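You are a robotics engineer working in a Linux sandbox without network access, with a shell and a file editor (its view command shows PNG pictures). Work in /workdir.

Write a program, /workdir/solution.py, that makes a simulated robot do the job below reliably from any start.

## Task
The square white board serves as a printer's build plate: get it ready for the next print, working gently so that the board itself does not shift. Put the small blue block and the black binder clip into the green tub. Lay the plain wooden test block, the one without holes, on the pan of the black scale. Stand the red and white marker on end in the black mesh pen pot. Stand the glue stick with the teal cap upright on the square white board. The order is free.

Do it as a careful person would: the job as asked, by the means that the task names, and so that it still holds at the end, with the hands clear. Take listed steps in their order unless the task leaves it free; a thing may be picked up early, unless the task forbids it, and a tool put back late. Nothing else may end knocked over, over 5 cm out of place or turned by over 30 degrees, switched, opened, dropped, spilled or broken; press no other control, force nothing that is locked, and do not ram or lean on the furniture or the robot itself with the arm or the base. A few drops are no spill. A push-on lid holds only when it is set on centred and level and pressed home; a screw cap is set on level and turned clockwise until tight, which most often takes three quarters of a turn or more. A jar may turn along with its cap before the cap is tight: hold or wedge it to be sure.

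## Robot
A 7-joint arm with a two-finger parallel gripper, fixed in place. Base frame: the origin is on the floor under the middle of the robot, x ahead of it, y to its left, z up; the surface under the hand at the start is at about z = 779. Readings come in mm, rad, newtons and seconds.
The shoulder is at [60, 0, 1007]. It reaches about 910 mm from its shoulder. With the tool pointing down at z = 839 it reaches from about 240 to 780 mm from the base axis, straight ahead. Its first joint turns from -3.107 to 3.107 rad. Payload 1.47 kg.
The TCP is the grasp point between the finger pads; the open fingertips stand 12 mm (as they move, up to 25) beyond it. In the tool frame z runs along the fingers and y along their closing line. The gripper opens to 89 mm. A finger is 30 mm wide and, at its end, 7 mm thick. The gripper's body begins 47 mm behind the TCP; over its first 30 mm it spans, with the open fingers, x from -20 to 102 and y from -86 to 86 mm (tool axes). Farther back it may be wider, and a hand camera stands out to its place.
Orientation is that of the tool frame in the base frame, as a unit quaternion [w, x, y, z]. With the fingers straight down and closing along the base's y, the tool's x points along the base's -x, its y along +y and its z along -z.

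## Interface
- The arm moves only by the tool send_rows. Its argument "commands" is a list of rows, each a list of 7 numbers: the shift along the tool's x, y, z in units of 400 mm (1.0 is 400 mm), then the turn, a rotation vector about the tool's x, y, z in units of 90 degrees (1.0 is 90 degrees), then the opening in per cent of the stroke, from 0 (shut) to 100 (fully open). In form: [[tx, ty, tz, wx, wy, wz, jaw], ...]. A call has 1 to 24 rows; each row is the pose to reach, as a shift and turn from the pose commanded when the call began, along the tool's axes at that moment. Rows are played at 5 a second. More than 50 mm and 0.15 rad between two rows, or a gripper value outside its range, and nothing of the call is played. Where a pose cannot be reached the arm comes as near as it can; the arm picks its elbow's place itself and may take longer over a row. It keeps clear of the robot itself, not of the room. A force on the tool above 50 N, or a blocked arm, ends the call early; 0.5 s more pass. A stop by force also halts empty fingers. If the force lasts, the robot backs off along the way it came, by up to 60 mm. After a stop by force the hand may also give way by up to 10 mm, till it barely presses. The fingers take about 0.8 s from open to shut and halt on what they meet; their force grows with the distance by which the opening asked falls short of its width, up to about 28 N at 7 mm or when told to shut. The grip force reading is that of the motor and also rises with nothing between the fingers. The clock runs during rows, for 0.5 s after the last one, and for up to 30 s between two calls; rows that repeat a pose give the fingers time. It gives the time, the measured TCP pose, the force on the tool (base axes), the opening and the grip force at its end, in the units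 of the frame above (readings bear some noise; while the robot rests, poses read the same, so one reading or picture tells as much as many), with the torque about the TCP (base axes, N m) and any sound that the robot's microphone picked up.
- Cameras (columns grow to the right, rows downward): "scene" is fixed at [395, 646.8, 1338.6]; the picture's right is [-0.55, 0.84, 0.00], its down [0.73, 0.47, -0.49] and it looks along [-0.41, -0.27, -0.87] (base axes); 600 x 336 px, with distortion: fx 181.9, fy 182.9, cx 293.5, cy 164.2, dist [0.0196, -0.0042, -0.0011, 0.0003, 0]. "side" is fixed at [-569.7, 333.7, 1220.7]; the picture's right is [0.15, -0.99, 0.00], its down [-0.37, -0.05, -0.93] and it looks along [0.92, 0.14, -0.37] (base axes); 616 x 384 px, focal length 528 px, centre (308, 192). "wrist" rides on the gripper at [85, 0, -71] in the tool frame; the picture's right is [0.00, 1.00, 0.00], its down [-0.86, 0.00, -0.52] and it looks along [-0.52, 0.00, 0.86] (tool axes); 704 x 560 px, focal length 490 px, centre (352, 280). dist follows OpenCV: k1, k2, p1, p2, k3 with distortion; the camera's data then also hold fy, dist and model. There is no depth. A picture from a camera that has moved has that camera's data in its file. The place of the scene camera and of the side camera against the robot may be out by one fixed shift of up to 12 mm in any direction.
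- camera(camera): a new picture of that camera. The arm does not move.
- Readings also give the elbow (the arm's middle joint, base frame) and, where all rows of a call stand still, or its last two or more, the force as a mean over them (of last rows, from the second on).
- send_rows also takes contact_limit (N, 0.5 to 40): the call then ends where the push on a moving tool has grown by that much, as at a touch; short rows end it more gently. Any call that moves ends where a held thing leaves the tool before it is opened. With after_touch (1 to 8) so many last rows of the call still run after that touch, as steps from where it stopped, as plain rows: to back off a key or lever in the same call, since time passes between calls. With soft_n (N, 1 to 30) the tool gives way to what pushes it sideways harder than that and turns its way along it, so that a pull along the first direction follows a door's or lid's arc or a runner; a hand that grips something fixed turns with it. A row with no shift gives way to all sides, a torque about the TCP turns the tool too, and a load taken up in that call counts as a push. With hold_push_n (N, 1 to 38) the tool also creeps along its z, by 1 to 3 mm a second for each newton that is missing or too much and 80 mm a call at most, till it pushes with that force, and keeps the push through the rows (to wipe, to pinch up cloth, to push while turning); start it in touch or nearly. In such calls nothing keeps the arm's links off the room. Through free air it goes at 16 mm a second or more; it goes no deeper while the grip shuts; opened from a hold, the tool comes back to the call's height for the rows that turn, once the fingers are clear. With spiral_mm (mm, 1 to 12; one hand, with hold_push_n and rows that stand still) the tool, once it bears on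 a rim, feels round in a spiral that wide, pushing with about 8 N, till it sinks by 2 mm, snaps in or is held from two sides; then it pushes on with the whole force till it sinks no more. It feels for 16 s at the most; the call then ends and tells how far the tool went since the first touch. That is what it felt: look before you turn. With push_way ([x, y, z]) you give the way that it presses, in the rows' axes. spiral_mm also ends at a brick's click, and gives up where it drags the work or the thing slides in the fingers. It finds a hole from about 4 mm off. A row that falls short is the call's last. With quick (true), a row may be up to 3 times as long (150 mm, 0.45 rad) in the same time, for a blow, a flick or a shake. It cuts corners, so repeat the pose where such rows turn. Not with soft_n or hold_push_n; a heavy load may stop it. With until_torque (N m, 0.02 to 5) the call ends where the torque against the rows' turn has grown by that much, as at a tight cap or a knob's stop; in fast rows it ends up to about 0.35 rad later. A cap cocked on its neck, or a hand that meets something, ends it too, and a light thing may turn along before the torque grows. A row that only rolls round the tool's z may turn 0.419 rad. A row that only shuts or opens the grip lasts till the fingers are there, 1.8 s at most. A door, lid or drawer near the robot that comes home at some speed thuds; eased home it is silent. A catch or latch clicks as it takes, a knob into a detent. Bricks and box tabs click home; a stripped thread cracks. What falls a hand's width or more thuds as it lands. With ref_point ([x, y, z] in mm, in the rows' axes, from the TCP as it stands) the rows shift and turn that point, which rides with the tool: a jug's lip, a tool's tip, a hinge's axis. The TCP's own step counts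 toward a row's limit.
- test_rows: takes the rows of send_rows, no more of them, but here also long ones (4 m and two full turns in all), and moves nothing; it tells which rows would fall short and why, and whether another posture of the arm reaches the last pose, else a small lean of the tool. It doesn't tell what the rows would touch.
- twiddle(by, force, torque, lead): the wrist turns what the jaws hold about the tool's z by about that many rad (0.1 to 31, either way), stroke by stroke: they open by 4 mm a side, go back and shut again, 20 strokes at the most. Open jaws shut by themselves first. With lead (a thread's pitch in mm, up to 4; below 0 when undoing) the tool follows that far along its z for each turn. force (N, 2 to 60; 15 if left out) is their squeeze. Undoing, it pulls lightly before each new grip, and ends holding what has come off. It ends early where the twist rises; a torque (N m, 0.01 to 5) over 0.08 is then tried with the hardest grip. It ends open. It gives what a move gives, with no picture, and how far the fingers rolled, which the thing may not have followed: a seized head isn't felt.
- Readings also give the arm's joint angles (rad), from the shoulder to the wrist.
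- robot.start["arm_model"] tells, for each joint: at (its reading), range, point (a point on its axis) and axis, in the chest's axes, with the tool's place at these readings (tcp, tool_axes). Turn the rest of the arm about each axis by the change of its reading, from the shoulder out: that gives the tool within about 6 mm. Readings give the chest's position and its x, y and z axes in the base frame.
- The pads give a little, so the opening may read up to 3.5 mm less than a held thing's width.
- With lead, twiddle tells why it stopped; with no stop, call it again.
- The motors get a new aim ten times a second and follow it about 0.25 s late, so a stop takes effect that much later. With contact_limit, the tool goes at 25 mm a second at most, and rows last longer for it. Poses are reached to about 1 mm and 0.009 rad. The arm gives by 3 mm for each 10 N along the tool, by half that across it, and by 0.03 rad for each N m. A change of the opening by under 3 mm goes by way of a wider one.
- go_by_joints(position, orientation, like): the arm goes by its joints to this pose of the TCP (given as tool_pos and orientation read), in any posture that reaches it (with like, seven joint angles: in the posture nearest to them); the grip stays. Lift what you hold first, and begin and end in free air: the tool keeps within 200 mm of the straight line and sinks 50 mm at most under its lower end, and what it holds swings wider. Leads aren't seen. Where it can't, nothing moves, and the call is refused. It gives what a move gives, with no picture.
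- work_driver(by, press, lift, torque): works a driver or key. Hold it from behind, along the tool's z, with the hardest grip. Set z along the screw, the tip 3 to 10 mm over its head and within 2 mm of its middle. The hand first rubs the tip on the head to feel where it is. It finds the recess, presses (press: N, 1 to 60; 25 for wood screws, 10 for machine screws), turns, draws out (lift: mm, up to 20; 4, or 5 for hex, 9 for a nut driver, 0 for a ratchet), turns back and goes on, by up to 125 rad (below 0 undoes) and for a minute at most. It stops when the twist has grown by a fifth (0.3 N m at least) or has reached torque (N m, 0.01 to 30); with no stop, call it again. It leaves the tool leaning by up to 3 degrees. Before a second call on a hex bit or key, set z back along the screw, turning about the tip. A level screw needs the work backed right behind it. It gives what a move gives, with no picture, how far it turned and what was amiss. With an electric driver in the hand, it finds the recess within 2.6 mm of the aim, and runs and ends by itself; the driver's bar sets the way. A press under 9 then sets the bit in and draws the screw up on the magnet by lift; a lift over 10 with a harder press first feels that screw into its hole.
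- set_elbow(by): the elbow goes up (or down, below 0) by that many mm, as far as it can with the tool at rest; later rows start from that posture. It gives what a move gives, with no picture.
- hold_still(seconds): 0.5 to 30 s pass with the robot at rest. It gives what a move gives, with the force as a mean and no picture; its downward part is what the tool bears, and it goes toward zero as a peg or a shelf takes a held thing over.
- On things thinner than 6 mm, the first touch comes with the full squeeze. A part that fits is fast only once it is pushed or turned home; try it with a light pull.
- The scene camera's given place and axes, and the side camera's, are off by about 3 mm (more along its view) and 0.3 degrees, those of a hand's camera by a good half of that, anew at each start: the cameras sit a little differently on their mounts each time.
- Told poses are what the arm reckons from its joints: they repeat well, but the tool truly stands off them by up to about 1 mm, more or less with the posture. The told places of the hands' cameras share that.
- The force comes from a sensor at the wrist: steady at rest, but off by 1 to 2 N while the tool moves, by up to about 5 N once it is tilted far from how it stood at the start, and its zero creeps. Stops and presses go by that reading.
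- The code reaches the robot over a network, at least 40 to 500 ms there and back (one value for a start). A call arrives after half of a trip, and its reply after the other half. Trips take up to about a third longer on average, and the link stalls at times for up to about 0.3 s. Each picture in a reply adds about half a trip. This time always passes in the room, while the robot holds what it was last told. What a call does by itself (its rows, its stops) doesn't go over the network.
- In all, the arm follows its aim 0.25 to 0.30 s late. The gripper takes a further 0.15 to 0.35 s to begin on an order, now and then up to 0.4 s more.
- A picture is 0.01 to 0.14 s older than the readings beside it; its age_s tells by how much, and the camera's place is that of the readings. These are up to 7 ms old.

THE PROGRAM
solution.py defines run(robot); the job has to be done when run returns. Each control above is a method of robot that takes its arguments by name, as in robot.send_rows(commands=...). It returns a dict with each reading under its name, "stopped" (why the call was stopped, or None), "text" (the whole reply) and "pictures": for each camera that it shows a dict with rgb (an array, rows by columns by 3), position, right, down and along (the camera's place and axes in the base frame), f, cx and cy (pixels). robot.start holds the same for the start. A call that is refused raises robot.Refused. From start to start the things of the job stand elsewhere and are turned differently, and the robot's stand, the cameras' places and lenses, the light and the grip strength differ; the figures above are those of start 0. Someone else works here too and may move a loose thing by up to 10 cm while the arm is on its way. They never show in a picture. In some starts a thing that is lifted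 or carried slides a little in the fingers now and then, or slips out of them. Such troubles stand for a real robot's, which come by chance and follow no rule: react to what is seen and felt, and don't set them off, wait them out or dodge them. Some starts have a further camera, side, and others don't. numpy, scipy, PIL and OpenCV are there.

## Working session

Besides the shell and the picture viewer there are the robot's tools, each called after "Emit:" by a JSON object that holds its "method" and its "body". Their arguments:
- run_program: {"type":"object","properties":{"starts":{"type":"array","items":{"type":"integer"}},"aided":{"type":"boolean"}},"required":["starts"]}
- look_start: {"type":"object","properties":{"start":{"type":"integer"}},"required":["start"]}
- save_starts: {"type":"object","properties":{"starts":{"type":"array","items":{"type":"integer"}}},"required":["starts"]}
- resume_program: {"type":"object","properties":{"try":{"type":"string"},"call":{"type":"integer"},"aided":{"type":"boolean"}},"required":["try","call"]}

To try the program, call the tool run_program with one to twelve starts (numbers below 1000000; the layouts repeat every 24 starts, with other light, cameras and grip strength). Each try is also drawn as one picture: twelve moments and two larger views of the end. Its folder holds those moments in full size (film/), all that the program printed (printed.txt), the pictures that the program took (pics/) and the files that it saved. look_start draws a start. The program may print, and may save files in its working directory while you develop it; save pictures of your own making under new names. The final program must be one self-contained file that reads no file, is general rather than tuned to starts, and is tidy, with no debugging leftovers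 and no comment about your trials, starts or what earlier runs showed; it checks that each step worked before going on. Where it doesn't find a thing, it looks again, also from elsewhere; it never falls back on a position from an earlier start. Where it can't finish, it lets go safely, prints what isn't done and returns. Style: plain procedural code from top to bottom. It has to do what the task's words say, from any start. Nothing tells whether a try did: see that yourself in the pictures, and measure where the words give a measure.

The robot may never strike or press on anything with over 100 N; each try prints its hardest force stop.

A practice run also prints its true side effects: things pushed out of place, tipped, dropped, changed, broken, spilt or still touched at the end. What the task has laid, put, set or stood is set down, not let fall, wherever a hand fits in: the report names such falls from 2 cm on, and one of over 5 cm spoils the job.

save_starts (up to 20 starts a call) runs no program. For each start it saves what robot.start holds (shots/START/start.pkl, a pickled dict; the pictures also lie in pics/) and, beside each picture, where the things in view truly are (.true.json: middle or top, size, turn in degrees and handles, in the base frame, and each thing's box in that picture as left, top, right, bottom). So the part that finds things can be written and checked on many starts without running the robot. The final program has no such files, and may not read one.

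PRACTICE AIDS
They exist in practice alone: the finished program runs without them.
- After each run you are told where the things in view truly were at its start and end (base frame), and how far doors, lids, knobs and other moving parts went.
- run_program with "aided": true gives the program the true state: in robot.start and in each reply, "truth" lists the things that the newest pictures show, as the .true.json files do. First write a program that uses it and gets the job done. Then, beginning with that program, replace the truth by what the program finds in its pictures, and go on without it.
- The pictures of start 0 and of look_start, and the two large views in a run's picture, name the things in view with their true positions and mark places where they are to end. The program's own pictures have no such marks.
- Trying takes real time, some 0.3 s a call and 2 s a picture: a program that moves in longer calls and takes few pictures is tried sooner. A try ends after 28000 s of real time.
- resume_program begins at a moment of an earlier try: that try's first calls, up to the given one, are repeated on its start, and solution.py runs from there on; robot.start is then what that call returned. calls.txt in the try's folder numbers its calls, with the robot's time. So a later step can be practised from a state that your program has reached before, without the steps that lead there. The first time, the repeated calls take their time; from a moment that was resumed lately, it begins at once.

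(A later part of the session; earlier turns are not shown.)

```bash
cd /workdir && sed -n 1,330p src/d_task.py
```

```text
# ----------------------------------------------------------------- looking

def take_picture(job):
    picture = dict(job["robot"].camera(camera="wrist")["pictures"]["wrist"])
    for key in ("position", "right", "down", "along"):
        picture[key] = np.array(picture[key], float)
    picture["position"] += job["tool"][:3, :3] @ job["trim"]
    picture["tool"] = job["tool"]
    fingers = silhouette(picture, [apply(job["tool"], corners([part])) for part in finger_boxes(job["opening"])])
    picture["free"] = 1 - cv2.dilate(fingers, disc(19))
    develop(picture, job["white"])
    return picture


def view_pose(spot, height, lean=0, roll=0):
    """The camera this high over the spot and aimed at it, swung by `lean` and `roll` degrees."""
    outward = spot - SHOULDER
    lean += np.interp(np.hypot(*outward[:2]), [250, 500, 750, 900], [-35, 0, 0, 15])
    aimed = hand_pose(spot, bearing(outward), CAMERA_LEAN + lean * DEG, roll * DEG)
    along = np.array([-np.sin(CAMERA_LEAN), 0, np.cos(CAMERA_LEAN)])
    return aimed @ pose(height / (aimed[2, :3] @ along) * along - CAMERA)


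def views(job, targets):
    """Pictures from those of these poses that the empty hand reaches, taken as they are asked for."""
    job["jaw"] = STROKE
    for target in targets:
        if travel(job, target):
            yield take_picture(job)


def close_views(job, spot, height=300):
    swings = (0, 0), (0, 25), (0, -25), (22, 0), (-22, 0), (15, 15), (15, -15)
    return itertools.islice(views(job, [view_pose(spot, height, *swing) for swing in swings]), 4)


def sweep(job, places, centre=(0, 0)):
    spots = [distance * direction(angle * DEG) + [centre[0], centre[1], DESK_Z] for distance, angle in places]
    return list(views(job, [view_pose(spot, 510) for spot in spots]))


def trim_camera(job):
    """Measure how far the camera sits off its told place: half a turn about its axis shows that twice."""
    cell, margin = 0.5, 36
    spot = 580 * direction(bearing(job["board"][:3, 3])) + [0, 0, BOARD_Z]
    pictures = list(views(job, [turned(view_pose(spot, 300), spot, turn * DEG) for turn in (-90, 90)]))
    if len(pictures) == 2:
        grid = level_grid(spot, BOARD_Z, 170, cell)
        first, second = [np.dstack(edge_field(*sample(picture, picture["light"], grid))) for picture in pictures]
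        match = cv2.matchTemplate(second, first[margin:-margin, margin:-margin], cv2.TM_CCORR_NORMED)
        _, likeness, _, corner = cv2.minMaxLoc(match)
        if likeness > 0.15:
            job["trim"] = np.r_[np.subtract(corner, margin) * cell / 2, 0] @ pictures[0]["tool"][:3, :3]
        LOG('trim', job["trim"], likeness, np.median(match))


def on_board(job, point, margin=0):
    return np.abs(local(job["board"], point)[:2]).max() < BOARD_SIDE / 2 + margin


def candidates(job, name, picture, z):
    """Like detect, but what may well be part of the room counts only if it wasn't there at first."""
    found = []
    for doubt, at in detect(picture, name, z):
        astray = not on_board(job, middle(name, at), 3)
        if {"clip": astray or doubt > 0.75, "wood": astray}.get(name):
            before = max(max(contrast(old, name, at) or 0, 0) for old in job["survey"])
            if (contrast(picture, name, at) or 0) < 0.1 + 1.3 * before:
                continue
        found.append((doubt, at))
    return found


def sightings(job, name, pictures):
    """Rough poses of the thing in far pictures, the likeliest first."""
    if name == "scale":
        slab = detect_slab(pictures, *np.ptp(SHAPES[name], axis=0)[:2], BENCH_Z + PAN_TOP, -1)
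        return [] if slab is None else [raised(slab, -PAN_TOP)]
    found = [item for picture in pictures for item in candidates(job, name, picture, LEVELS[name])]
    distinct = []
    for _, at in cheapest_first(found):
        if all(np.linalg.norm(middle(name, at) - middle(name, other)) > 80 for other in distinct):
            distinct.append(at)
    return distinct


def ground_level(job, name, point, measured):
    """The level of the known surface that the thing rests on, else the measured one."""
    if name not in HOMES:
        return LEVELS[name]
    levels, leeway = ([BOARD_Z], 22) if on_board(job, point) else ([DESK_Z, BENCH_Z], 10)
    return next((level for level in levels if abs(measured - level) < leeway), measured)


def agreement(job, name, pictures, poses):
    """How far two views of the thing differ, and the pose that they give together (None if they clash)."""
    centres = [middle(name, at) for at in poses]
    centre, miss = crossing(pictures, centres)
    height = centres[0][2] - foot_level(name, poses[0])
    level = centre[2] - height
    turn = np.linalg.norm(turn_between(*poses))
    if name == "pot" or all(stands(name, at) for at in poses):
        turn = 0
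    elif name in ("block", "wood", "tub"):
        turn = min(turn, np.pi - turn)
    askew = turn > 20 * DEG and name != "block"     # the block may have tumbled into any pose
    if askew or miss > 6 or not BENCH_Z - 20 < level < CLUTTER_Z:
        return np.inf, None
    level = ground_level(job, name, centre, level)
    centre = on_level(pictures[0], project(pictures[0], centres[0]), level + height)
    return miss / 6 + turn, pose(centre - centres[0]) @ poses[0]


def confirm(job, name, guess):
    """Look at the guess from close by, from one side after another, till two views agree."""
    spot, level, earlier = middle(name, guess), foot_level(name, guess), []
    for picture in close_views(job, spot, 400 if name == "scale" else 300):
        found = [(doubt, at, picture) for doubt, at in candidates(job, name, picture, level)]
        agreed = []
        for old, new in itertools.product(earlier, found):
            doubts, poses, pictures = zip(old, new)
            discord, at = agreement(job, name, pictures, poses)
            if at is not None:
                agreed.append((sum(doubts) + discord + np.linalg.norm(middle(name, at) - spot) / 300, at))
        if agreed:
            job["things"][name] = cheapest_first(agreed)[0][1]
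            CHECK(name, job["things"][name], cheapest_first(agreed)[0][0], len(agreed))
            return True
        earlier += found
    LOG('NOT CONFIRMED', name, spot, len(earlier))
    return False


def find(job, name):
    """Map the thing afresh: where it was last seen, else round there, round the board or anywhere in reach."""
    searches = [(RING, job["board"][:3, 3])] + [(places, (0, 0)) for places in SWEEPS[::-1]]
    last = job["things"].get(name)
    if last is not None:
        if confirm(job, name, last):
            return True
        searches.insert(0, (RING, middle(name, last)))
    for places, centre in searches:
        if any(confirm(job, name, guess) for guess in sightings(job, name, sweep(job, places, centre))[:3]):
            return True
    return False


def map_pencils(job):
    """Mark the yellow pencils, which jut out over the board from their rack, as obstacles."""
    grid = level_grid(job["board"][:3, 3], PENCIL_Z, 240, 3)
    votes = np.zeros(grid.shape[:2])
    for picture in job["survey"]:
        yellow = (picture["blue"] < -0.9) & (picture["red"] < 0.45) & (picture["light"] > 3.8)
        share, seen = sample(picture, np.float32(yellow), grid)
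        votes += seen * (share - 0.5)
    job["clutter"] = grid[cv2.morphologyEx(np.uint8(votes > 0), cv2.MORPH_GRADIENT, disc(3)) > 0][::2]
    LOG('pencils', len(job["clutter"]), np.abs(local(job["board"], job["clutter"]))[:, :2].max(1).min(initial=999))


def survey(job):
    """Find the board, take the camera's white from it and map all things roughly."""
    pictures = job["survey"] = []
    for places in SWEEPS:
        pictures += sweep(job, places)
        job["board"] = detect_slab(pictures, BOARD_SIDE, BOARD_SIDE, BOARD_Z, 1)
        if job["board"] is not None:
            break
    else:
        return False
    grid = apply(job["board"], level_grid((0, 0), 0, 130, 10))
    patches = [sample(picture, picture["rgb"], grid) for picture in pictures]
    job["white"] = np.median(np.vstack([colours[seen] for colours, seen in patches]), axis=0)
    LOG('white', job["white"])
    trim_camera(job)
    for picture in pictures:
        develop(picture, job["white"])
        picture["position"] += picture["tool"][:3, :3] @ job["trim"]
    map_pencils(job)
    for name in SHAPES:
        for at in sightings(job, name, pictures)[:1]:
            job["things"][name] = at
            CHECK(name, at, 'hint')
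    for name in ("glue", "pot"):            # the tall ones, which the hand must steer round
        find(job, name)
    return True


def find_bare_spots(job):
    """Note the spots near the board's middle that have nothing but white round them."""
    cell = 5.0
    grid = apply(job["board"], level_grid((0, 0), 0, 125, cell))
    for picture in close_views(job, job["board"][:3, 3], 400):
        bare = True
        for channel, limit in (("light", 0.5), ("red", 0.15), ("blue", 0.15)):
            values, seen = sample(picture, picture[channel], grid)
            bare &= seen & (np.abs(values - np.median(values)) < limit)
        room = cv2.distanceTransform(np.pad(np.uint8(bare), 1), cv2.DIST_L2, 3)[1:-1, 1:-1] * cell
        spots = grid[::3, ::3][room[::3, ::3] > 32]
        job["spots"] = spots[np.argsort(np.linalg.norm(local(job["board"], spots), axis=1))][:12]
        if len(spots):
            return True
    return False


def shows_inside(job, name):
    """Whether two views show the thing's colour in the tub, or over the pot and not beside its foot."""
    home = job["things"][HOMES[name]]
    height, longest = (POT_HEIGHT, 95) if name == "marker" else (TUB_FLOOR, 65)
    level, earlier = home[2, 3] + height, []
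    for picture in close_views(job, middle(HOMES[name], home)):
        found = [(picture, on_level(picture, centre_of(outline), level))
                 for outline in blobs(picture, name, level, 12, longest, 0.5)]
        crossings = [crossing(*zip(old, new)) for old, new in itertools.product(earlier, found)]
        x, y, z = local(home, np.reshape([point for point, miss in crossings if miss < 8], (-1, 3))).T
        if name == "marker":
            # A marker that leans on the pot from outside reaches the rim too, but neither of its ends is within it.
            outward = np.hypot(x, y) - POT_RADIUS
            over = (outward < 12) & (np.abs(z - POT_HEIGHT - 18) < 42)
            within = (outward < -6) & (over | (np.abs(z - 15) < 25))
            beside = (np.abs(outward - 60) < 45) & (np.abs(z - 15) < 20)
            inside = over.any() and within.any() and not beside.any()
        else:
            inside = ((np.abs(x) < 50) & (np.abs(y) < 35) & (np.abs(z - 15) < 40)).any()
        if inside:
            LOG('INSIDE', name)
            return True
        earlier += found
    return False


def mapped_at_home(job, name):
    at = job["things"][name]
    if name == "glue":
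        return stands(name, at) and on_board(job, at[:3, 3], -30)
    place, half = {"scale": (PAN, (85, 85)), "tub": (pose(), (57, 42)), "pot": (pose(), POT_RADIUS)}[HOMES[name]]
    return (np.abs(local(job["things"][HOMES[name]] @ place, apply(at, SHAPES[name]))[:, :2]) < half).all()


def is_home(job, name):
    """Look whether the thing is where it has to end."""
    if name != "glue" and not find(job, HOMES[name]):
        return False
    if HOMES[name] in VESSELS:
        return shows_inside(job, name)
    return find(job, name) and mapped_at_home(job, name)


# ---------------------------------------------------------------- planning

def low_grasp(spot, heading, lean, roll, width):
    """The pads' lowest part over the spot, their lowest corner just off the ground there."""
    tool = hand_pose((0, 0, 0), heading, lean, roll)
    pad = apply(tool, (-9 * np.sin(2 * lean), 0, fingertip(width) - 7))
    lowest = apply(tool, corners(finger_boxes(width)[:2]))[:, 2].min()
    tool[:3, 3] = spot - [pad[0], pad[1], lowest - TIP_GAP]
    return tool


def grasps_from_above(name, at):
    """Ways to take a standing stick by its top: (cost, the tool's pose, the stick's pose in the hand)."""
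    spot = apply(at, centre_of(SHAPES[name])) + [0, 0, np.ptp(SHAPES[name][:, 2]) / 2 - 26]
    ways = []
    for turn, lean in itertools.product(range(-150, 151, 15), (0, 10, 20, 30, 38, 46)):
        tool = hand_pose(spot, bearing(spot - SHOULDER) + turn * DEG, lean * DEG) @ pose((0, 0, -10))
        ways.append((lean + abs(turn) / 10, tool, np.linalg.inv(tool) @ at))
    return ways


def grasps(name, at, aside):
    """Ways to take the thing: (cost, the tool's pose, the thing's pose in the hand)."""
    if stands(name, at):
        return grasps_from_above(name, at)
    centre, yaw = apply(at, centre_of(SHAPES[name])), lengthwise(name, at)
    ways, choices = [], []
    if name in STICKS and not aside:
        # Held at the end that is on the camera's side, it comes upright as the hand tips up.
        # The marker's tail gives the better hold, since its cap has a pocket clip.
        ahead = np.ptp(SHAPES[name][:, 2]) / 2 - 19
        for turn, lean in itertools.product((0, 180) if name == "marker" else (0,), (-5, -15, -25, 3)):
            choices.append((abs(lean + 7) + 25 * (turn == 0), yaw + turn * DEG, ahead, lean))
    else:
        turns = range(0, 360, 90 if name in ("block", "clip") else 180)
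        for turn, lean, side in itertools.product(turns, (-10, 0, 10, 18, 25, 31, 37, 43), (0, -1, 1, -1.7, 1.7)):
            heading = yaw + turn * DEG
            ahead = 20 * side - 0.45 * lean if name == "wood" else 10 * side
            if name == "clip":
                ahead += (middle(name, at) - centre) @ direction(heading)
            choices.append((abs(lean) + 40 * abs(side) + 60 * (turn % 180 > 0), heading, ahead, lean))
    # The hand may come a little askew: the shutting fingers square the thing up.
    slants = (0, 0), (5, 0), (-5, 0), (10, 0), (-10, 0), (0, 10), (0, -10)
    for (cost, heading, ahead, lean), (roll, skew) in itertools.product(choices, slants):
        spot = np.r_[centre[:2], foot_level(name, at)] + ahead * direction(heading)
        width = np.ptp(apply(at, SHAPES[name]) @ direction(heading + np.pi / 2))
        tool = low_grasp(spot, heading + skew * DEG, lean * DEG, roll * DEG, width)
        square = low_grasp(spot, heading, lean * DEG, 0, width)
        ways.append((cost + 10 * abs(twist(square)) + 5 * abs(roll + skew), tool, np.linalg.inv(square) @ at))
    return ways


def goals(job, name, plan):
    """Poses in which the thing may be left: at its home, or aside on the board where it is easier to take."""
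    turns = np.arange(24) * 15 * DEG
    at = job["things"][name]
    rest = resting(name, pose(yaw=-lengthwise(name, at)) @ at)
    if plan["aside"]:
        outward = bearing(job["board"][:3, 3])
        spots = [job["board"][:3, 3] + apply(pose(yaw=outward), (x, y, 0)) for x in (-60, 0) for y in (0, -70, 70)]
        return [pose(spot, outward + turn * DEG) @ rest for spot in spots for turn in range(-120, 121, 20)]
    if name == "glue":
        return [pose(spot, yaw) for spot in job["spots"] for yaw in turns]
    home = job["things"][HOMES[name]]
    if name == "block":
        spots = itertools.product((-29, -18, 18, 29), (-10, 0, 10), [TUB_FLOOR])
        return [home @ pose(spot, yaw) @ rest for spot in spots for yaw in turns[::2]]
    if name == "clip":
        return [home @ pose((x, 0, TUB_FLOOR), yaw) @ rest for x in (-7, 7) for yaw in turns[::6]]
    if name == "wood":
        return [home @ PAN @ pose(yaw=yaw) @ rest for yaw in turns]
    hand = local(plan["hold"], (0, 0, -100)) - centre_of(SHAPES[name])
    end = resting(name, UPRIGHT if hand[2] > 0 else UPSIDE_DOWN)
    # A marker held from the side can only swing away from the hand, so it is aimed short of the pot's middle.
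    return [home @ pose((0, 0, POT_FLOOR), yaw) @ end @ pose(hand * [0.07, 0.07, 0]) for yaw in turns]


def approach_height(name):
    return POT_HEIGHT + 27 if name == "marker" else HOVER
```

```bash
cd /workdir && sed -n 330,590p src/d_task.py
```

```text
def fingertips(tool, opening):
    return list(apply(tool, [(0, side * opening / 2, fingertip(opening)) for side in (-1, 1)]))


def blocked(job, tool, opening):
    """A cost for bringing the fingertips near places where they have met something in their way."""
    pairs = itertools.product(fingertips(tool, opening), job["blocked"])
    return sum(60 * np.exp(-np.linalg.norm(tip - other) / 8) for tip, other in pairs)


def releases(job, name, plan):
    """Reachable poses of the tool for letting go, as (cost, pose), the best first."""
    walls = obstacles(job, name, "scale", "block", "clip")
    contents = obstacles(job, name, "scale", "tub")     # the block or the clip may lie on the other if need be
    ways = []
    for goal in goals(job, name, plan):
        tool = goal @ np.linalg.inv(plan["hold"])
        gap, room = [min(10, clearance(points, raised(tool, 6), plan["width"] + 10, (name, plan["hold"])))
                     for points in (walls, contents)]
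        cost = 2 * abs(twist(tool) - twist(plan["grasp"]) / 2) + 60 / (gap + 1) + 60 / (room + 1)
        cost += blocked(job, tool, plan["width"])
        if HOMES[name] == "tub":
            # The hand overhangs the tub: keep it towards the board, where the air is known to be free.
            cost += np.abs(local(job["board"], apply(tool, corners(BODY_BOXES)))[:, :2]).max() / 2
        if gap > 0:
            ways.append((cost, tool))
    return (way for way in cheapest_first(ways) if workable(job, way[1], approach_height(name), walls))


def pickups(job, name, aside):
    """Reachable grasps with room for the fingers, as (cost, plan), the best first."""
    at, points, ways = job["things"][name], obstacles(job, name, "scale"), []
    if foot_level(name, at) < DESK_Z - 8:
        # It lies down on the bench, where the plate's edge runs flush with the board's, facing the scale.
        across = np.abs(local(job["board"], job["things"].get("scale", at)[:3, 3])).argmax()
        plate = level_grid(middle(name, at), BOARD_Z, 70, 3).reshape(-1, 3)
        points = np.vstack([points, plate[np.abs(local(job["board"], plate)[:, across]) < BOARD_SIDE / 2 + 4]])
    # The hand comes straight down, so it can't get under anything.
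    near = points[np.linalg.norm(points - middle(name, at), axis=1) < 150]
    points = np.vstack([points] + [near - [0, 0, drop] for drop in np.arange(15, HOVER, 15)])
    for (cost, tool, hold), slack in itertools.product(grasps(name, at, aside), (20, 9)):
        width = np.ptp(apply(hold, SHAPES[name])[:, 1])
        gap = clearance(points, tool, width + slack)
        if gap > 1:
            plan = {"grasp": tool, "hold": hold, "width": width, "opening": width + slack, "aside": aside}
            ways.append((cost + 2 * (20 - slack) + 10 * max(0, 8 - gap) + blocked(job, tool, width + slack), plan))
    return (way for way in cheapest_first(ways) if workable(job, way[1]["grasp"], HOVER, points))


def plan_move(job, name, aside):
    """The best pair of a grasp and a way to let go at the home (or aside), or None."""
    plans, dead_ends = [], []
    for cost, plan in pickups(job, name, aside):
        if any(np.allclose(plan["hold"], hold) for hold in dead_ends):
            continue
        more, plan["release"] = next(releases(job, name, plan), (None, None))
        if more is None:
            dead_ends.append(plan["hold"])
            continue
        plans.append((cost + more + 8 * abs(twist(plan["release"]) - twist(plan["grasp"])), plan))
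        if len(plans) == 10:
            break
    LOG(name, 'cost', cheapest_first(plans)[0][0], 'lean/roll', np.degrees(np.arcsin(cheapest_first(plans)[0][1]["grasp"][2, :2])), cheapest_first(plans)[0][1]["opening"]) if plans else LOG('NO PLAN', name)
    return cheapest_first(plans)[0][1] if plans else None


# ----------------------------------------------------------------- the job

def still_there(job, name):
    value = contrast(take_picture(job), name, job["things"][name])
    LOG('still' if value is None or value > 0.08 else 'GONE', name, value)
    return value is None or value > 0.08


def swung_hold(job):
    """The marker's pose in the hand if its edges show that it has swung between the pads, else None."""
    picture, hold = take_picture(job), job["held"][1]
    whole = np.ones(picture["light"].shape)
    maps = np.maximum(*[line_maps(edge_field(picture[key], whole, faint=0.01)) for key in ("light", "red")])
    height = local(hold, (0, 0, fingertip(job["opening"]) - 7))[2]
    pads, centre = apply(hold, [(0, 0, height), centre_of(SHAPES["marker"])])
    edges = apply(hold @ pose(yaw=bearing(local(hold, CAMERA))), MARKER_EDGES)
    clear = np.abs(MARKER_EDGES[:, 1:, 2] - height) > 22
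    slides = np.array(list(itertools.product(range(-10, 4), np.arange(-3, 3.1, 0.5), (0, 1.5, 3))))[:, None]
    fits = []
    for slant in np.arange(-7, 46, 2) * DEG:
        swing = slant - np.arctan2(centre[2] - pads[2], pads[0] - centre[0])
        turn = pose(pads, pitch=swing) @ pose(-pads)
        strokes = [apply(job["tool"], apply(turn, part[clear]) + slides) for part in (edges[:, :-1], edges[:, 1:])]
        fits.append((-curve_match(picture, maps, *strokes).max(), swing, turn))
    _, swing, turn = cheapest_first(fits)[0]
    LOG('SWUNG' if abs(swing) > 9 * DEG else 'swing', swing / DEG, -cheapest_first(fits)[0][0])
    return turn @ hold if abs(swing) > 9 * DEG else None


def reach_down(job, name, plan):
    """Bring the open fingers round the thing, feeling for the ground under a low one; whether they got there."""
    if stands(name, job["things"][name]):
        return not touch_down(job, plan["grasp"], 0)
    touch_down(job, plan["grasp"], 28)
    short = job["tool"][2, 3] - plan["grasp"][2, 3]
    LOG('touch', short)
    go_straight(job, raised(job["tool"], TIP_GAP + max(0, fingertip(plan["width"]) - fingertip(plan["opening"]))))
    return short < 6


def pick_up(job, name, plan):
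    """Take the thing and lift it; whether it is in the hand."""
    above = raised(plan["grasp"], HOVER)
    job["jaw"] = plan["opening"]
    if not travel(job, above) or plan["wary"] and not still_there(job, name):
        return False
    if not reach_down(job, name, plan):
        job["blocked"] += fingertips(plan["grasp"], plan["opening"])
        LOG('BLOCKED', name)
    elif not plan["wary"] or still_there(job, name):
        set_jaw(job, 0)
        if 5 < job["opening"] < min(plan["width"] + 10, plan["opening"] - 2):
            job["held"] = name, plan["hold"]
        else:
            LOG('BAD WIDTH', name, job["opening"])
            job["blocked"] += fingertips(plan["grasp"], plan["opening"])
            set_jaw(job, plan["opening"])
    back_off(job, above)
    return bool(job["held"])


def let_go(job):
    name, hold = job["held"]
    job["things"][name], job["held"] = job["tool"] @ hold, None
    set_jaw(job, job["opening"] + 10)


def turning_place(job, name, plan):
    """A pose over the board, turned as for letting go, or None.  What slips out there is easily taken up again."""
    tool, limit = plan["release"], 90 - np.ptp(SHAPES[name], axis=0).max() / 2
    spot = apply(job["board"], np.clip(local(job["board"], tool[:3, 3]), -limit, limit))
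    stop = pose(yaw=bearing(spot) - bearing(tool[:3, 3])) @ tool
    stop[:2, 3] = spot[:2]
    stop = raised(stop, CARRY_Z - underside(job, stop))
    room = clearance(obstacles(job, name), stop, plan["width"], job["held"])
    return stop if room > 20 and solve_joints(job, stop) is not None else None


def carry(job, name, plan):
    """Take the held thing to above its place, aiming anew if the marker swings; whether it got there."""
    stop = turning_place(job, name, plan) if HOMES[name] in VESSELS and not plan["aside"] else None
    for _ in range(4):
        above = raised(plan["release"], approach_height(name))
        if not (travel(job, above if stop is None else stop) and job["held"]):
            return False
        from_the_side = abs(job["tool"][2, 2]) < 0.65
        hold = swung_hold(job) if name == "marker" and from_the_side else None
        if hold is not None:
            job["held"], plan["hold"] = (name, hold), hold
            _, plan["release"] = next(releases(job, name, plan), (None, None))
            if plan["release"] is None:
                return False
        elif stop is None:
            return True
        stop = None
    return False


def set_down(job, name, plan):
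    """Carry the held thing to its place, and let go if it comes to rest there; whether it did."""
    if not carry(job, name, plan):
        LOG('NOT CARRIED', name)
        return False
    tool = plan["release"]
    rests = touch_down(job, tool, 15) and job["tool"][2, 3] - tool[2, 3] < 28 and bool(job["held"])
    LOG('set down', name, job["tool"][2, 3] - tool[2, 3])
    if rests:
        let_go(job)
    elif job["held"]:
        job["blocked"] += fingertips(tool, plan["width"])
        LOG('BLOCKED', name)
    back_off(job, raised(tool, approach_height(name)))
    return rests


def put_back(job, tool):
    """Free the hand: set the held thing down at this pose, or else below where it is."""
    travel(job, raised(tool, HOVER))
    if job["held"]:
        above, (name, hold) = job["tool"], job["held"]
        touch_down(job, raised(above, BOARD_Z - foot_level(name, above @ hold)), 30)
        if job["held"]:
            let_go(job)
        back_off(job, above)


def bring_home(job, name):
    """Move the thing to its home, starting over when it is moved, missed or slips; whether it is there."""
    last, walled_in = None, HOMES[name] in VESSELS
    for _ in range(8):
        LOG('=====', name)
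        home_found = find_bare_spots(job) if name == "glue" else find(job, HOMES[name])
        if not (home_found and find(job, name)):
            return False
        if walled_in and mapped_at_home(job, name):
            return True
        spot = middle(name, job["things"][name])
        wedged = sum(np.linalg.norm(tip - spot) < 50 for tip in job["blocked"]) >= 8
        plan = None if wedged else plan_move(job, name, aside=False) or plan_move(job, name, aside=True)
        if plan is None:
            return False
        # If the last attempt was broken off and yet nothing has moved, the light may have fooled a close look.
        plan["wary"], last = last is None or np.linalg.norm(spot - last) > 5, spot
        if pick_up(job, name, plan):
            rests = set_down(job, name, plan)
            if job["held"]:
                put_back(job, plan["grasp"])
            elif (rests or walled_in) and is_home(job, name):
                return True
    return False


def work_through(job):
    """Clear the board, coming back to what others were in the way of, then fetch the glue stick."""
    for name in ["clip", "block", "wood", "marker"] * 2 + ["glue"]:
        if name in job["undone"] and bring_home(job, name):
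            job["undone"].remove(name)


def run(robot):
    job = {
        "robot": robot,
        "arm": {key: np.array(value) for key, value in robot.start["arm_model"].items()},
        "chest": np.array(robot.start["chest position"]),
        "white": np.full(3, 200.0),         # the board's colour in the pictures
        "trim": np.zeros(3),                # how far the camera sits off its told place
        "things": {},                       # their poses by name
        "clutter": np.empty((0, 3)),        # points on other things that the hand must miss
        "blocked": [],                      # where the fingertips have met something in their way
        "held": None,                       # (name, pose in the hand)
        "jaw": STROKE,                      # the opening that is asked for
        "undone": list(HOMES),
    }
    note(job, robot.start)
    try:
        if survey(job):
            for _ in range(2):
                work_through(job)
                LOG('===== final check')
                job["undone"] = [name for name in HOMES if not is_home(job, name)]
                if not job["undone"]:
                    break
    except robot.Refused as refusal:
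        print("The robot refused a move:", refusal)
        if job["held"]:
            with contextlib.suppress(robot.Refused):
                put_back(job, job["tool"])
    for name in job["undone"]:
        print("Not done:", LABELS[name])
```

```bash
cd /workdir && cat src/z_harness.py build.sh ed.py un.py; ls runs/029
```

```text
# ---- practice harness
import json as _json, time as _time
np.set_printoptions(suppress=True)
_N = {'small block eraser': 'block', 'binder clip': 'clip', 'wooden stop block': 'wood', 'marker pen': 'marker', 'glue stick': 'glue',
      'pen pot': 'pot', 'small parts tub': 'tub', 'kitchen scale pan': 'scale', 'square work board': 'board'}
_lines = []; _calls = []; _last = {}; _T = {'things': {}}
def LOG(*a):
    _lines.append(' '.join(str(np.round(x, 2)) if isinstance(x, (float, np.ndarray, np.floating)) else str(x) for x in a))
def TRUTH(job, r):
    for t in r['truth']:
        n = _N.get(t['name'])
        if not n: continue
        c = t.get('centre', t.get('top')); a = t['yaw'] * DEG
        z = 760 if n == 'scale' else t['foot_top_z'][0] if 'foot_top_z' in t else c[2] - (4 if n == 'pot' else 18)
        P = pose((c[0], c[1], z), a)
        if n == 'clip': P = P @ pose((0, -16, 0), np.pi / 2)
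        if n == 'scale': P = P @ pose((0, -18, 0))
        if n in STICKS and t['foot_top_z'][1] - z < 40: P = P @ pose(yaw=np.pi / 2 * (n == "glue")) @ resting(n, TIPPED)
        if n == 'board': job['board'] = raised(P, 6)
        else: job['things'][n] = P
def CHECK(name, at, *more):
    t = _T['things'].get(name); e = ''
    if t is not None:
        c = lambda P: apply(P, (SHAPES[name].min(0) + SHAPES[name].max(0)) / 2)
        ax = 2 if name in STICKS and not stands(name, at) else 0
        a = wrap(bearing(at[:, ax]) - bearing(t[:, ax]))
        a = 0 if name == 'pot' or stands(name, at) else wrap(2 * a) / 2 if name in ('block', 'wood', 'tub') else a
        d = c(at) - c(t); e = f"{'BIGERR' if np.linalg.norm(d) > (15 if isinstance(more[0], str) else 6) or abs(a) > .15 and not isinstance(more[0], str) else 'err'} {d.round(1).tolist()} {a / DEG:.0f}"
    LOG('found', name, middle(name, at).round(), e, *more)
class _Spy:
    def __init__(s, robot):
        s.r = robot; s.start = robot.start; s.Refused = robot.Refused; s.n = 0; s.rec('start', {}, robot.start)
    def rec(s, name, kw, r):
        e = {k: v for k, v in r.items() if k not in ('pictures', 'text', 'arm_model', 'truth')}
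        e['call'] = name; e['n'] = s.n
        e['truth'] = {_N[t['name']]: t for t in r.get('truth', []) if t['name'] in _N and (t['name'] != 'pen pot' or 'top' in t)}
        _calls.append(e); TRUTH(_T, {'truth': list(e['truth'].values())})
        if 'tool_pos' in r:
            LOG(f"  #{s.n} {name} {len(kw.get('commands', []))} t{r['clock']} {r['tool_pos']} o{r['opening']} F{r['contact_force']} q{np.round(r['joint angles'], 1).tolist()}", (r['stopped'] or '')[:90], [l for l in r['text'].split('\n') if 'sound' in l or 'hear' in l] or '')
        elif name == 'test_rows':
            if 'every' not in r['text']: LOG(f"  #{s.n} test", r['text'][:300])
        else: LOG(f"  #{s.n} {name} pic{sum(c['call'] == 'camera' for c in _calls)}")
        for k, t in e['truth'].items():
            v = np.array([*t.get('centre', t.get('top')), t['yaw'], t.get('tilt', 0)])
            if k not in _last or np.abs(v - _last[k]).max() > 1.5:
                _last[k] = v; LOG('      true', k, v.astype(int).tolist())
    def __getattr__(s, name):
        def call(**kw):
            try: r = getattr(s.r, name)(**kw)
            except s.Refused as e:
                LOG('  REFUSED', name, str(e)[:200]); raise
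            s.n += 1; s.rec(name, kw, r); return r
        return call
_run = run
def run(robot):
    t0 = _time.process_time()
    try: _run(_Spy(robot))
    finally:
        LOG('cpu', _time.process_time() - t0)
        open('log.txt', 'w').write('\n'.join(_lines) + '\n'); _json.dump(_calls, open('calls.json', 'w'), default=lambda o: np.asarray(o).tolist())
cd /workdir && cat src/{a_geom,b_vision,c_arm,d_task,z_harness}.py $@ > solution.py && python -c "exec(open('solution.py').read())"
def sub(f,old,new,n=1):
    p=f'/workdir/src/{f}.py'; s=open(p).read(); assert s.count(old)>=1 and (n==0 or s.count(old)==n),(f,old[:50],s.count(old)); open(p,'w').write(s.replace(old,new))
def fn(f,name,new):
    import re
    p=f'/workdir/src/{f}.py'; s=open(p).read(); i=s.index(f'def {name}('); m=re.search(r'\n\n\n(?=\S)',s[i:]); j=i+m.start()+1 if m else len(s)
    open(p,'w').write(s[:i]+new.strip('\n')+'\n'+s[j:] if new else s[:i]+s[j+2:])
"""load pictures of an unaided run"""
exec(open("replay.py").read())
from mont import mont
import pickle
def pics(d,ks=None,opening=89,white=np.array([215,200,180.])):
    fs=sorted(glob.glob(f'runs/{d}/pics/*_wrist.png'),key=lambda f:int(f.split('/')[-1].split('_')[0])); out=[]
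    for k in ks:
        p=load(fs[k]); r,dn,al=p['right'],p['down'],p['along']
        T=np.eye(4); c,s=np.cos(CAMERA_LEAN),np.sin(CAMERA_LEAN)
        T[:3,0]=-c*dn-s*al; T[:3,1]=r; T[:3,2]=-s*dn+c*al; T[:3,3]=p['position']-T[:3,:3]@CAMERA; p['tool']=T
        p['free']=1-cv2.dilate(silhouette(p,[apply(T,corners([b])) for b in finger_boxes(opening)]),disc(19)); develop(p,white); out.append(p)
    return out
def mkjob(d):
    st=pickle.load(open(sorted(glob.glob('shots/*/start.pkl'))[0],'rb'))
    job={"arm":{k:np.array(v) for k,v in st["arm_model"].items()},"chest":np.array(st["chest position"]),"things":{},"clutter":np.empty((0,3)),"jaw":89,'opening':89,'blocked':[],'held':None}
    P=job['survey']=pics(d,range(1,10)); job['board']=detect_slab(P,BOARD_SIDE,BOARD_SIDE,BOARD_Z,1)
    grid=apply(job["board"],level_grid((0,0),0,130,10)); job['white']=np.median(np.vstack([c[s] for c,s in [sample(p,p['rgb'],grid) for p in P]]),0)
    for p in P: develop(p,job['white'])
    return job
```

```bash
cd /workdir && ls runs | tail -30 && ls runs/029_*233* && cat src/b_vision.py
```

```text
020_start219
020_start220
020_start221
020_start222
020_start223
020_start224
021_start218
022_start220
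023_start220
024_start220
025_start220
026_start216
027_start223
028_start213
028_start215
028_start218
028_start219
028_start223
029_start225
029_start226
029_start227
029_start228
029_start229
029_start230
029_start231
029_start232
029_start233
029_start234
029_start235
029_start236
calls.txt
film
film.png
pics
printed.txt
solution.py


# ---------------------------------------------------------------- pictures

def project(picture, points):
    offsets = np.asarray(points, float) - picture["position"]
    depth = np.maximum(offsets @ picture["along"], 1.0)[..., None]
    flat = np.stack([offsets @ picture["right"], offsets @ picture["down"]], -1)
    return flat * picture["f"] / depth + [picture["cx"], picture["cy"]]


def on_level(picture, pixels, z):
    """Where the rays through these pixels meet the level z."""
    flat = (np.asarray(pixels, float) - [picture["cx"], picture["cy"]]) / picture["f"]
    rays = picture["along"] + flat @ np.array([picture["right"], picture["down"]])
    return picture["position"] + rays * (z - picture["position"][2]) / np.minimum(rays[..., 2:], -0.01)


def crossing(pictures, points):
    """Where the rays from two cameras through two points meet, and by how much they miss."""
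    eyes = np.array([picture["position"] for picture in pictures])
    rays = np.array(points) - eyes
    lengths = np.linalg.lstsq(rays.T * [1, -1], eyes[1] - eyes[0], rcond=None)[0]
    ends = eyes + rays * lengths[:, None]
    return ends.mean(0), np.linalg.norm(ends[0] - ends[1])


def level_grid(centre, z, half, cell):
    steps = np.arange(-half, half + cell / 2, cell)
    x, y = np.meshgrid(centre[0] + steps, centre[1] + steps)
    return np.stack([x, y, np.full(x.shape, z)], -1)


def sample(picture, image, grid):
    """The image at the grid's points, and which of them the camera sees."""
    pixels = np.clip(project(picture, grid), -9, 9999).astype(np.float32)
    seen = cv2.remap(picture["free"], pixels, None, cv2.INTER_NEAREST) > 0
    return cv2.remap(image, pixels, None, cv2.INTER_LINEAR, borderMode=cv2.BORDER_REPLICATE), seen


def silhouette(picture, parts):
    """The mask of these convex parts."""
    mask = np.zeros(picture["rgb"].shape[:2], np.uint8)
    for points in parts:
        pixels = np.clip(project(picture, points), -9999, 9999).round().astype(np.int32)
        cv2.fillConvexPoly(mask, cv2.convexHull(pixels), 1)
    return mask


def disc(size):
    return cv2.getStructuringElement(cv2.MORPH_ELLIPSE, (int(size) | 1,) * 2)


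def blur(image, sigma):
    return cv2.GaussianBlur(np.float32(image), (0, 0), sigma)


def develop(picture, white):
    """Add log brightness, redness and blueness, with `white` taken as neutral."""
    logs = np.log(blur(picture["rgb"], 0.8) * np.float32(200 / white) + 10)
    picture["light"] = logs.mean(2)
    picture["red"] = logs[..., 0] - logs[..., 1]
    picture["blue"] = logs[..., 2] - logs[..., 1]


def contrast(picture, name, at):
    """How far the thing's telling colour stands out at this pose; None if that is out of sight."""
    red, blue, light = picture["red"], picture["blue"], picture["light"]
    tint = {"block": blue, "wood": red - blue, "marker": red, "glue": -red}.get(name, -light)
    values = []
    for part in telling_parts(name):
        points = apply(at, part)
        inside = silhouette(picture, [points])
        inward, outward = [cv2.distanceTransform(mask, cv2.DIST_L2, 3) for mask in (inside, 1 - inside)]
        pixel = np.linalg.norm(points.mean(0) - picture["position"]) / picture["f"]
        depth = np.clip(inward - outward, -999, 999) * pixel * picture["free"]
        core, ring = depth > 2, (depth < -3) & (depth > -11)
        if min(core.sum(), ring.sum()) >= 30:
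            values.append(np.percentile(tint[core], 25) - np.percentile(tint[ring], 40))
    return max(values, default=None)


def colour_masks(picture, name):
    """Masks of the thing's telling colour, at several thresholds."""
    red, blue, light = picture["red"], picture["blue"], picture["light"]
    millimetre = picture["f"] / (picture["position"][2] - BOARD_Z)
    if name == "block":
        masks = [(blue > t) & (red < -0.1) & (red > -0.85) & (light > 3.7) for t in (0.17, 0.1)]
    elif name == "wood":
        masks = [(red > 0.3 * t) & (red - blue > t) & (light > 3.7) for t in (0.36, 0.46, 0.58)]
    elif name == "marker":
        masks = [(red > t) & (blue > -0.4) for t in (0.6, 0.85)]
    elif name == "glue":
        masks = [(red < -t) & (blue > -0.07) & (blue < 0.25) for t in (0.45, 0.3)]
    elif name == "tub":
        masks = [(red < -t) & (blue < 0.05) for t in (0.3, 0.15)]
    elif name == "scale":
        masks = [light < t for t in (4.2, 3.9, 4.6)]
    else:
        ground = cv2.morphologyEx(cv2.convertScaleAbs(light, alpha=40), cv2.MORPH_CLOSE, disc(40 * millimetre)) / 40
        black = (light < 4.4) & (np.abs(red - 0.1) < 0.35)
        masks = [black & (ground - light > t) for t in (1.25, 1.6, 0.9, 0.6, 0.4)]
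    speck = disc(max(3, {"clip": 6.5, "block": 5}.get(name, 0) * millimetre))
    masks = [cv2.morphologyEx(np.uint8(mask) & picture["free"], cv2.MORPH_OPEN, speck) for mask in masks]
    if name in STICKS:
        masks = [cv2.morphologyEx(mask, cv2.MORPH_CLOSE, disc(5 * millimetre)) for mask in masks]
    return masks


def blobs(picture, name, z, smallest, largest, solid=0.7):
    """Outlines of the patches of the thing's colour whose length at level z is in range."""
    found = []
    for mask in colour_masks(picture, name):
        for contour in cv2.findContours(mask, cv2.RETR_LIST, cv2.CHAIN_APPROX_SIMPLE)[0]:
            hull = cv2.convexHull(contour)
            if -cv2.contourArea(contour, True) < max(20, solid * cv2.contourArea(hull)):
                continue
            footprint = np.float32(on_level(picture, hull[:, 0], z)[:, :2])
            if smallest < max(cv2.minAreaRect(footprint)[1]) < largest:
                found.append(hull[:, 0].astype(float))
    return found


def outline_misfit(guess, picture, parts, z, rest, pixel):
    """How far (mm) the parts at (x, y, yaw) stand out of their outlines, in each compass direction."""
    at = pose((guess[0], guess[1], z), guess[2]) @ rest
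    excess = [(project(picture, apply(at, points)) @ COMPASS.T).max(0) - (outline @ COMPASS.T).max(0) - 0.5
              for points, outline in parts]
    return np.concatenate(excess) * pixel


def fit_outlines(picture, parts, z, rest=UPRIGHT):
    """Slide and turn a thing on level z till its parts, (points, outline) pairs, fit.

    Gives the mean misfit and the pose.
    """
    points, outline = parts[0]
    centre = apply(rest, points).mean(0)
    spot = on_level(picture, centre_of(outline), z + centre[2])
    known = picture, parts, z, rest, (spot - picture["position"]) @ picture["along"] / picture["f"]
    guesses = [[*(spot - apply(pose(yaw=yaw), centre))[:2], yaw] for yaw in np.arange(12) * 30 * DEG]
    guess = guesses[np.argmin([np.abs(outline_misfit(guess, *known)).sum() for guess in guesses])]
    fit = least_squares(outline_misfit, guess, args=known, loss="soft_l1", x_scale=[1, 1, 0.03], max_nfev=20)
    return np.abs(fit.fun).mean(), pose((fit.x[0], fit.x[1], z), fit.x[2]) @ rest


def edge_field(light, seen, faint=0.02):
    """Brightness gradients, with all edges that aren't faint counting about alike."""
    smooth = blur(light, 1.0)
    field = np.stack([cv2.Sobel(smooth, cv2.CV_32F, 1, 0), cv2.Sobel(smooth, cv2.CV_32F, 0, 1)]) / 8
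    return field / (np.hypot(*field) + faint) * cv2.erode(np.uint8(seen), disc(5))


def edge_match(field, outline):
    """For each cell, how well a bright shape with this outline (in cells) fits there."""
    half = int(np.abs(outline).max()) + 3
    shape = np.zeros((2 * half + 1,) * 2, np.uint8)
    cv2.fillConvexPoly(shape, cv2.convexHull(np.int32((outline + half) * 16)), 255, cv2.LINE_AA, 4)
    kernels = [cv2.Sobel(shape, cv2.CV_32F, 1, 0), cv2.Sobel(shape, cv2.CV_32F, 0, 1)]
    match = sum(cv2.filter2D(f, -1, k, borderType=cv2.BORDER_CONSTANT) for f, k in zip(field, kernels))
    return match / np.hypot(*kernels).sum()


def ring_match(field, radius):
    """For each cell, how well a ring of this radius (in cells) fits there, be it bright or dark."""
    offsets = level_grid((0, 0), 0, int(radius) + 4, 1)
    angles = 2 * np.arctan2(offsets[..., 1], offsets[..., 0])
    ring = np.abs(np.linalg.norm(offsets, axis=2) - radius) < 2
    x, y = field
    even = cv2.filter2D(x * x - y * y, -1, ring * np.cos(angles))
    odd = cv2.filter2D(2 * x * y, -1, ring * np.sin(angles))
    return (even + odd) / ring.sum()


def line_maps(field):
    """Twelve maps of how clearly an edge or a thin line runs at 0, 15, 30, ... degrees."""
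    x, y = field
    even, odd = blur(y * y - x * x, 0.7), blur(-2 * x * y, 0.7)
    maps = [np.float32(np.cos(angle) * even + np.sin(angle) * odd) for angle in np.arange(12) * 30 * DEG]
    return [(strength + cv2.dilate(strength, disc(3))) / 2 for strength in maps]


def polygon_match(maps, polygon, margin):
    """For each cell inside the margin, the product of how clearly the polygon's sides show there."""
    end, match = len(maps[0]) - margin, 1
    for a, b in zip(polygon, np.roll(polygon, -1, 0)):
        strength = maps[round(bearing(b - a) / (15 * DEG)) % 12]
        count = int(np.linalg.norm(b - a) / 2.2)
        cells = np.linspace(a, b, 2 * count + 1)[1::2].round().astype(int)
        side = sum(strength[margin + y:end + y, margin + x:end + x] for x, y, _ in cells) / count
        match = match * np.maximum(side, 0.02)
    return match


def curve_match(picture, maps, starts, ends):
    """For each set of short strokes, over how many pixels they run along edges, less a share of their length."""
    pixels = project(picture, starts)
    across, down = np.moveaxis(project(picture, ends) - pixels, -1, 0)
    slopes = (np.arctan2(down, across) / (15 * DEG)).round().astype(int) % 12
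    cells = np.clip(pixels.round(), 0, np.subtract(maps.shape[:0:-1], 1)).astype(int)
    seen = (cells == pixels.round()).all(-1)
    return ((maps[slopes, cells[..., 1], cells[..., 0]] - 0.25) * np.hypot(across, down) * seen).sum(-1)


# --------------------------------------------------------------- detectors

def detect_slab(pictures, length, width, z, shade):
    """The pose of a bright (shade 1) or dark (-1) rectangle in a mosaic of the pictures, or None.

    Each cell of the mosaic takes its darkest view, which leaves out the glare.
    """
    cell = 3.0
    grid = level_grid((300, 150), z, 810, cell)
    mosaic = np.full(grid.shape[:2], np.inf, np.float32)
    for picture in pictures:
        light, seen = sample(picture, picture["light"], grid)
        np.minimum(mosaic, light, out=mosaic, where=seen)
    seen = np.isfinite(mosaic)
    if not seen.any():
        return None
    tone = shade * np.where(seen, mosaic, 0)
    field = edge_field(tone, seen)
    inside = disc(min(length, width) / cell)
    alike = seen & (tone > shade * (np.percentile(mosaic[seen], 95) - 0.6))
    filled = cv2.filter2D(np.float32(alike), -1, inside / inside.sum())
    best, slab = 0.3, None
    for yaw in np.arange(0, np.pi / 2 if length == width else np.pi, 9 / length):
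        outline = apply(pose(yaw=yaw), loop(length, width, 0))[:, :2] / cell
        score = edge_match(field, outline) * np.minimum(filled / 0.75, 1)
        if score.max() > best:
            best, slab = score.max(), pose(grid.reshape(-1, 3)[score.argmax()], yaw)
    LOG('slab', length, best)
    return slab


def detect_pot(picture, z):
    """The pot shows as a dark disc, its foot, under a thin ring, its rim."""
    cell = 1.5
    centre = on_level(picture, (picture["cx"], picture["cy"]), z + POT_HEIGHT / 2)
    grids = [level_grid(centre, z + height, 400, cell) for height in (POT_FLOOR, POT_HEIGHT - 2)]
    foot, rim = [edge_field(*sample(picture, picture["light"], grid)) for grid in grids]
    radius = (POT_RADIUS - 1.5) / cell
    score = np.maximum(-edge_match(foot, COMPASS * radius), 0.01) * np.maximum(ring_match(rim, radius), 0.01)
    x, y, _ = grids[0].reshape(-1, 3)[score.argmax()]
    return [(0.14 / score.max(), pose((x, y, z)))]


def detect_clip(picture, z):
    """The clip by the edges of its top and by its wire handles, since glare may turn its black to white."""
    margin, sides = 44, len(CLIP_TOP) + len(CLIP_WIRE)
    centre, half = on_level(picture, (picture["cx"], picture["cy"]), z), round(0.75 * (picture["position"][2] - z))
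    layers = []
    for polygon in (CLIP_TOP, CLIP_WIRE):
        grid = level_grid(centre, z + polygon[0, 2], half + margin, 1.0)
        layers.append((line_maps(edge_field(*sample(picture, picture["light"], grid), faint=0.008)), polygon))
    best, yaws = 0, 0
    for yaw in np.arange(72) * 5 * DEG:
        top, wire = [polygon_match(maps, apply(pose(yaw=yaw), polygon), margin) for maps, polygon in layers]
        best, yaws = np.maximum(top * wire, best), np.where(top * wire > best, yaw, yaws)
    peaks = (best == cv2.dilate(best, np.ones((41, 41)))) & (best > 0.36 ** sides)
    black = np.float32((picture["light"] < 4.4) & (np.abs(picture["red"] - 0.1) < 0.25) & (picture["blue"] > -0.45))
    found = []
    for score, spot, yaw in zip(best[peaks] ** (1 / sides), level_grid(centre, z, half, 1.0)[peaks], yaws[peaks]):
        at = pose(spot, yaw)
        if sample(picture, black, apply(at, level_grid((0, 0), 8, 12, 1.0)))[0].mean() > 0.1:
            found.append(((0.36 / score) ** 2, at))
    return found


def fit_standing(picture, cap, outline, z, heights):
    """The best fit of a standing stick whose colour shows from one of these heights upward."""
    tops = [np.maximum(cap, [-np.inf, -np.inf, height]) for height in heights]
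    return cheapest_first(fit_outlines(picture, [(top, outline)], z) for top in tops)[0]


def detect_marker(picture, z):
    """The marker lying, from its long red cap and its short red tail, or standing on either."""
    found = []
    tails = blobs(picture, "marker", z + 9, 9, 26, 0.6)
    for cap, tail in itertools.product(blobs(picture, "marker", z + 9, 35, 62, 0.6), tails):
        ends = on_level(picture, [cap.mean(0), tail.mean(0)], z + 9)
        if 85 < np.linalg.norm(ends[0] - ends[1]) < 135:
            parts = [(MARKER_CAP, cap), (MARKER_TAIL, tail)]
            misfit, at = fit_outlines(picture, parts, z, resting("marker", TIPPED))
            found.append((misfit / 6, at))
    for top in blobs(picture, "marker", z + 130, 13, 45):
        misfit, at = fit_standing(picture, MARKER_CAP, top, z, (88, 107, 126))
        found.append((0.5 + misfit / 4, at))
    return found


def detect_glue(picture, z):
    """The glue stick from its cap, whose glossy side may mirror the ground when it stands.

    The teal band near its foot tells which way a fallen one lies.
    """
    found = []
    band = [[(-10, y, height) for y in range(-8, 9, 2)] for height in range(8, 24)]
    for cap in blobs(picture, "glue", z + 50, 18, 75):
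        misfit, at = fit_standing(picture, GLUE_CAP, cap, z, (57, 69, 81, 92))
        found.append((misfit / 2, at))
        misfit, at = fit_outlines(picture, [(GLUE_CAP, cap)], z, resting("glue", TIPPED))
        options = [turned(at, middle("glue", at), turn * DEG) for turn in np.r_[-20:21:2, 160:201:2]]
        stripe = [np.ptp(sample(picture, picture["red"], apply(option, band))[0].mean(1)) for option in options]
        if max(stripe) > 0.08:
            found.append((0.2 + misfit / 3, options[np.argmax(stripe)]))
    return found


def detect_scale(picture, z):
    """The scale, turned so that its y points from the display to the pan."""
    found = []
    strips = [[(x, y, PAN_TOP) for x in range(-24, 25, 2)] for y in (-90, -76, -56)]
    for outline in blobs(picture, "scale", z + PAN_TOP, 190, 260, 0.55):
        misfit, at = fit_outlines(picture, [(SHAPES["scale"], outline)], z)
        options, display = [at, at @ pose(yaw=np.pi)], []
        for option in options:
            light = np.median(sample(picture, picture["light"], apply(option, strips))[0], axis=1)
            display.append(light[:2].mean() - light[2])
        found.append((misfit / 6, options[np.argmax(display)]))
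    return found


def detect_box(picture, name, z):
    """A thing of one colour.  A block that has fallen may lie on its side or stand on end."""
    found = []
    length, width, height = np.ptp(SHAPES[name], axis=0)
    turns = [(0, UPRIGHT), (0.1, ON_SIDE), (0.15, TIPPED)] if name == "block" else [(0, UPRIGHT)]
    for outline in blobs(picture, name, z + height, 0.8 * width, 1.5 * length):
        for doubt, turn in turns:
            misfit, at = fit_outlines(picture, [(SHAPES[name], outline)], z, resting(name, turn))
            found.append((doubt + misfit / 4.3, at))
    return found


def detect(picture, name, z):
    """Poses in which the thing may rest on level z, as (doubt, pose), the likeliest first."""
    special = {"pot": detect_pot, "clip": detect_clip, "marker": detect_marker,
               "glue": detect_glue, "scale": detect_scale}
    found = special[name](picture, z) if name in special else detect_box(picture, name, z)
    return cheapest_first(item for item in found if item[0] < 1)
```

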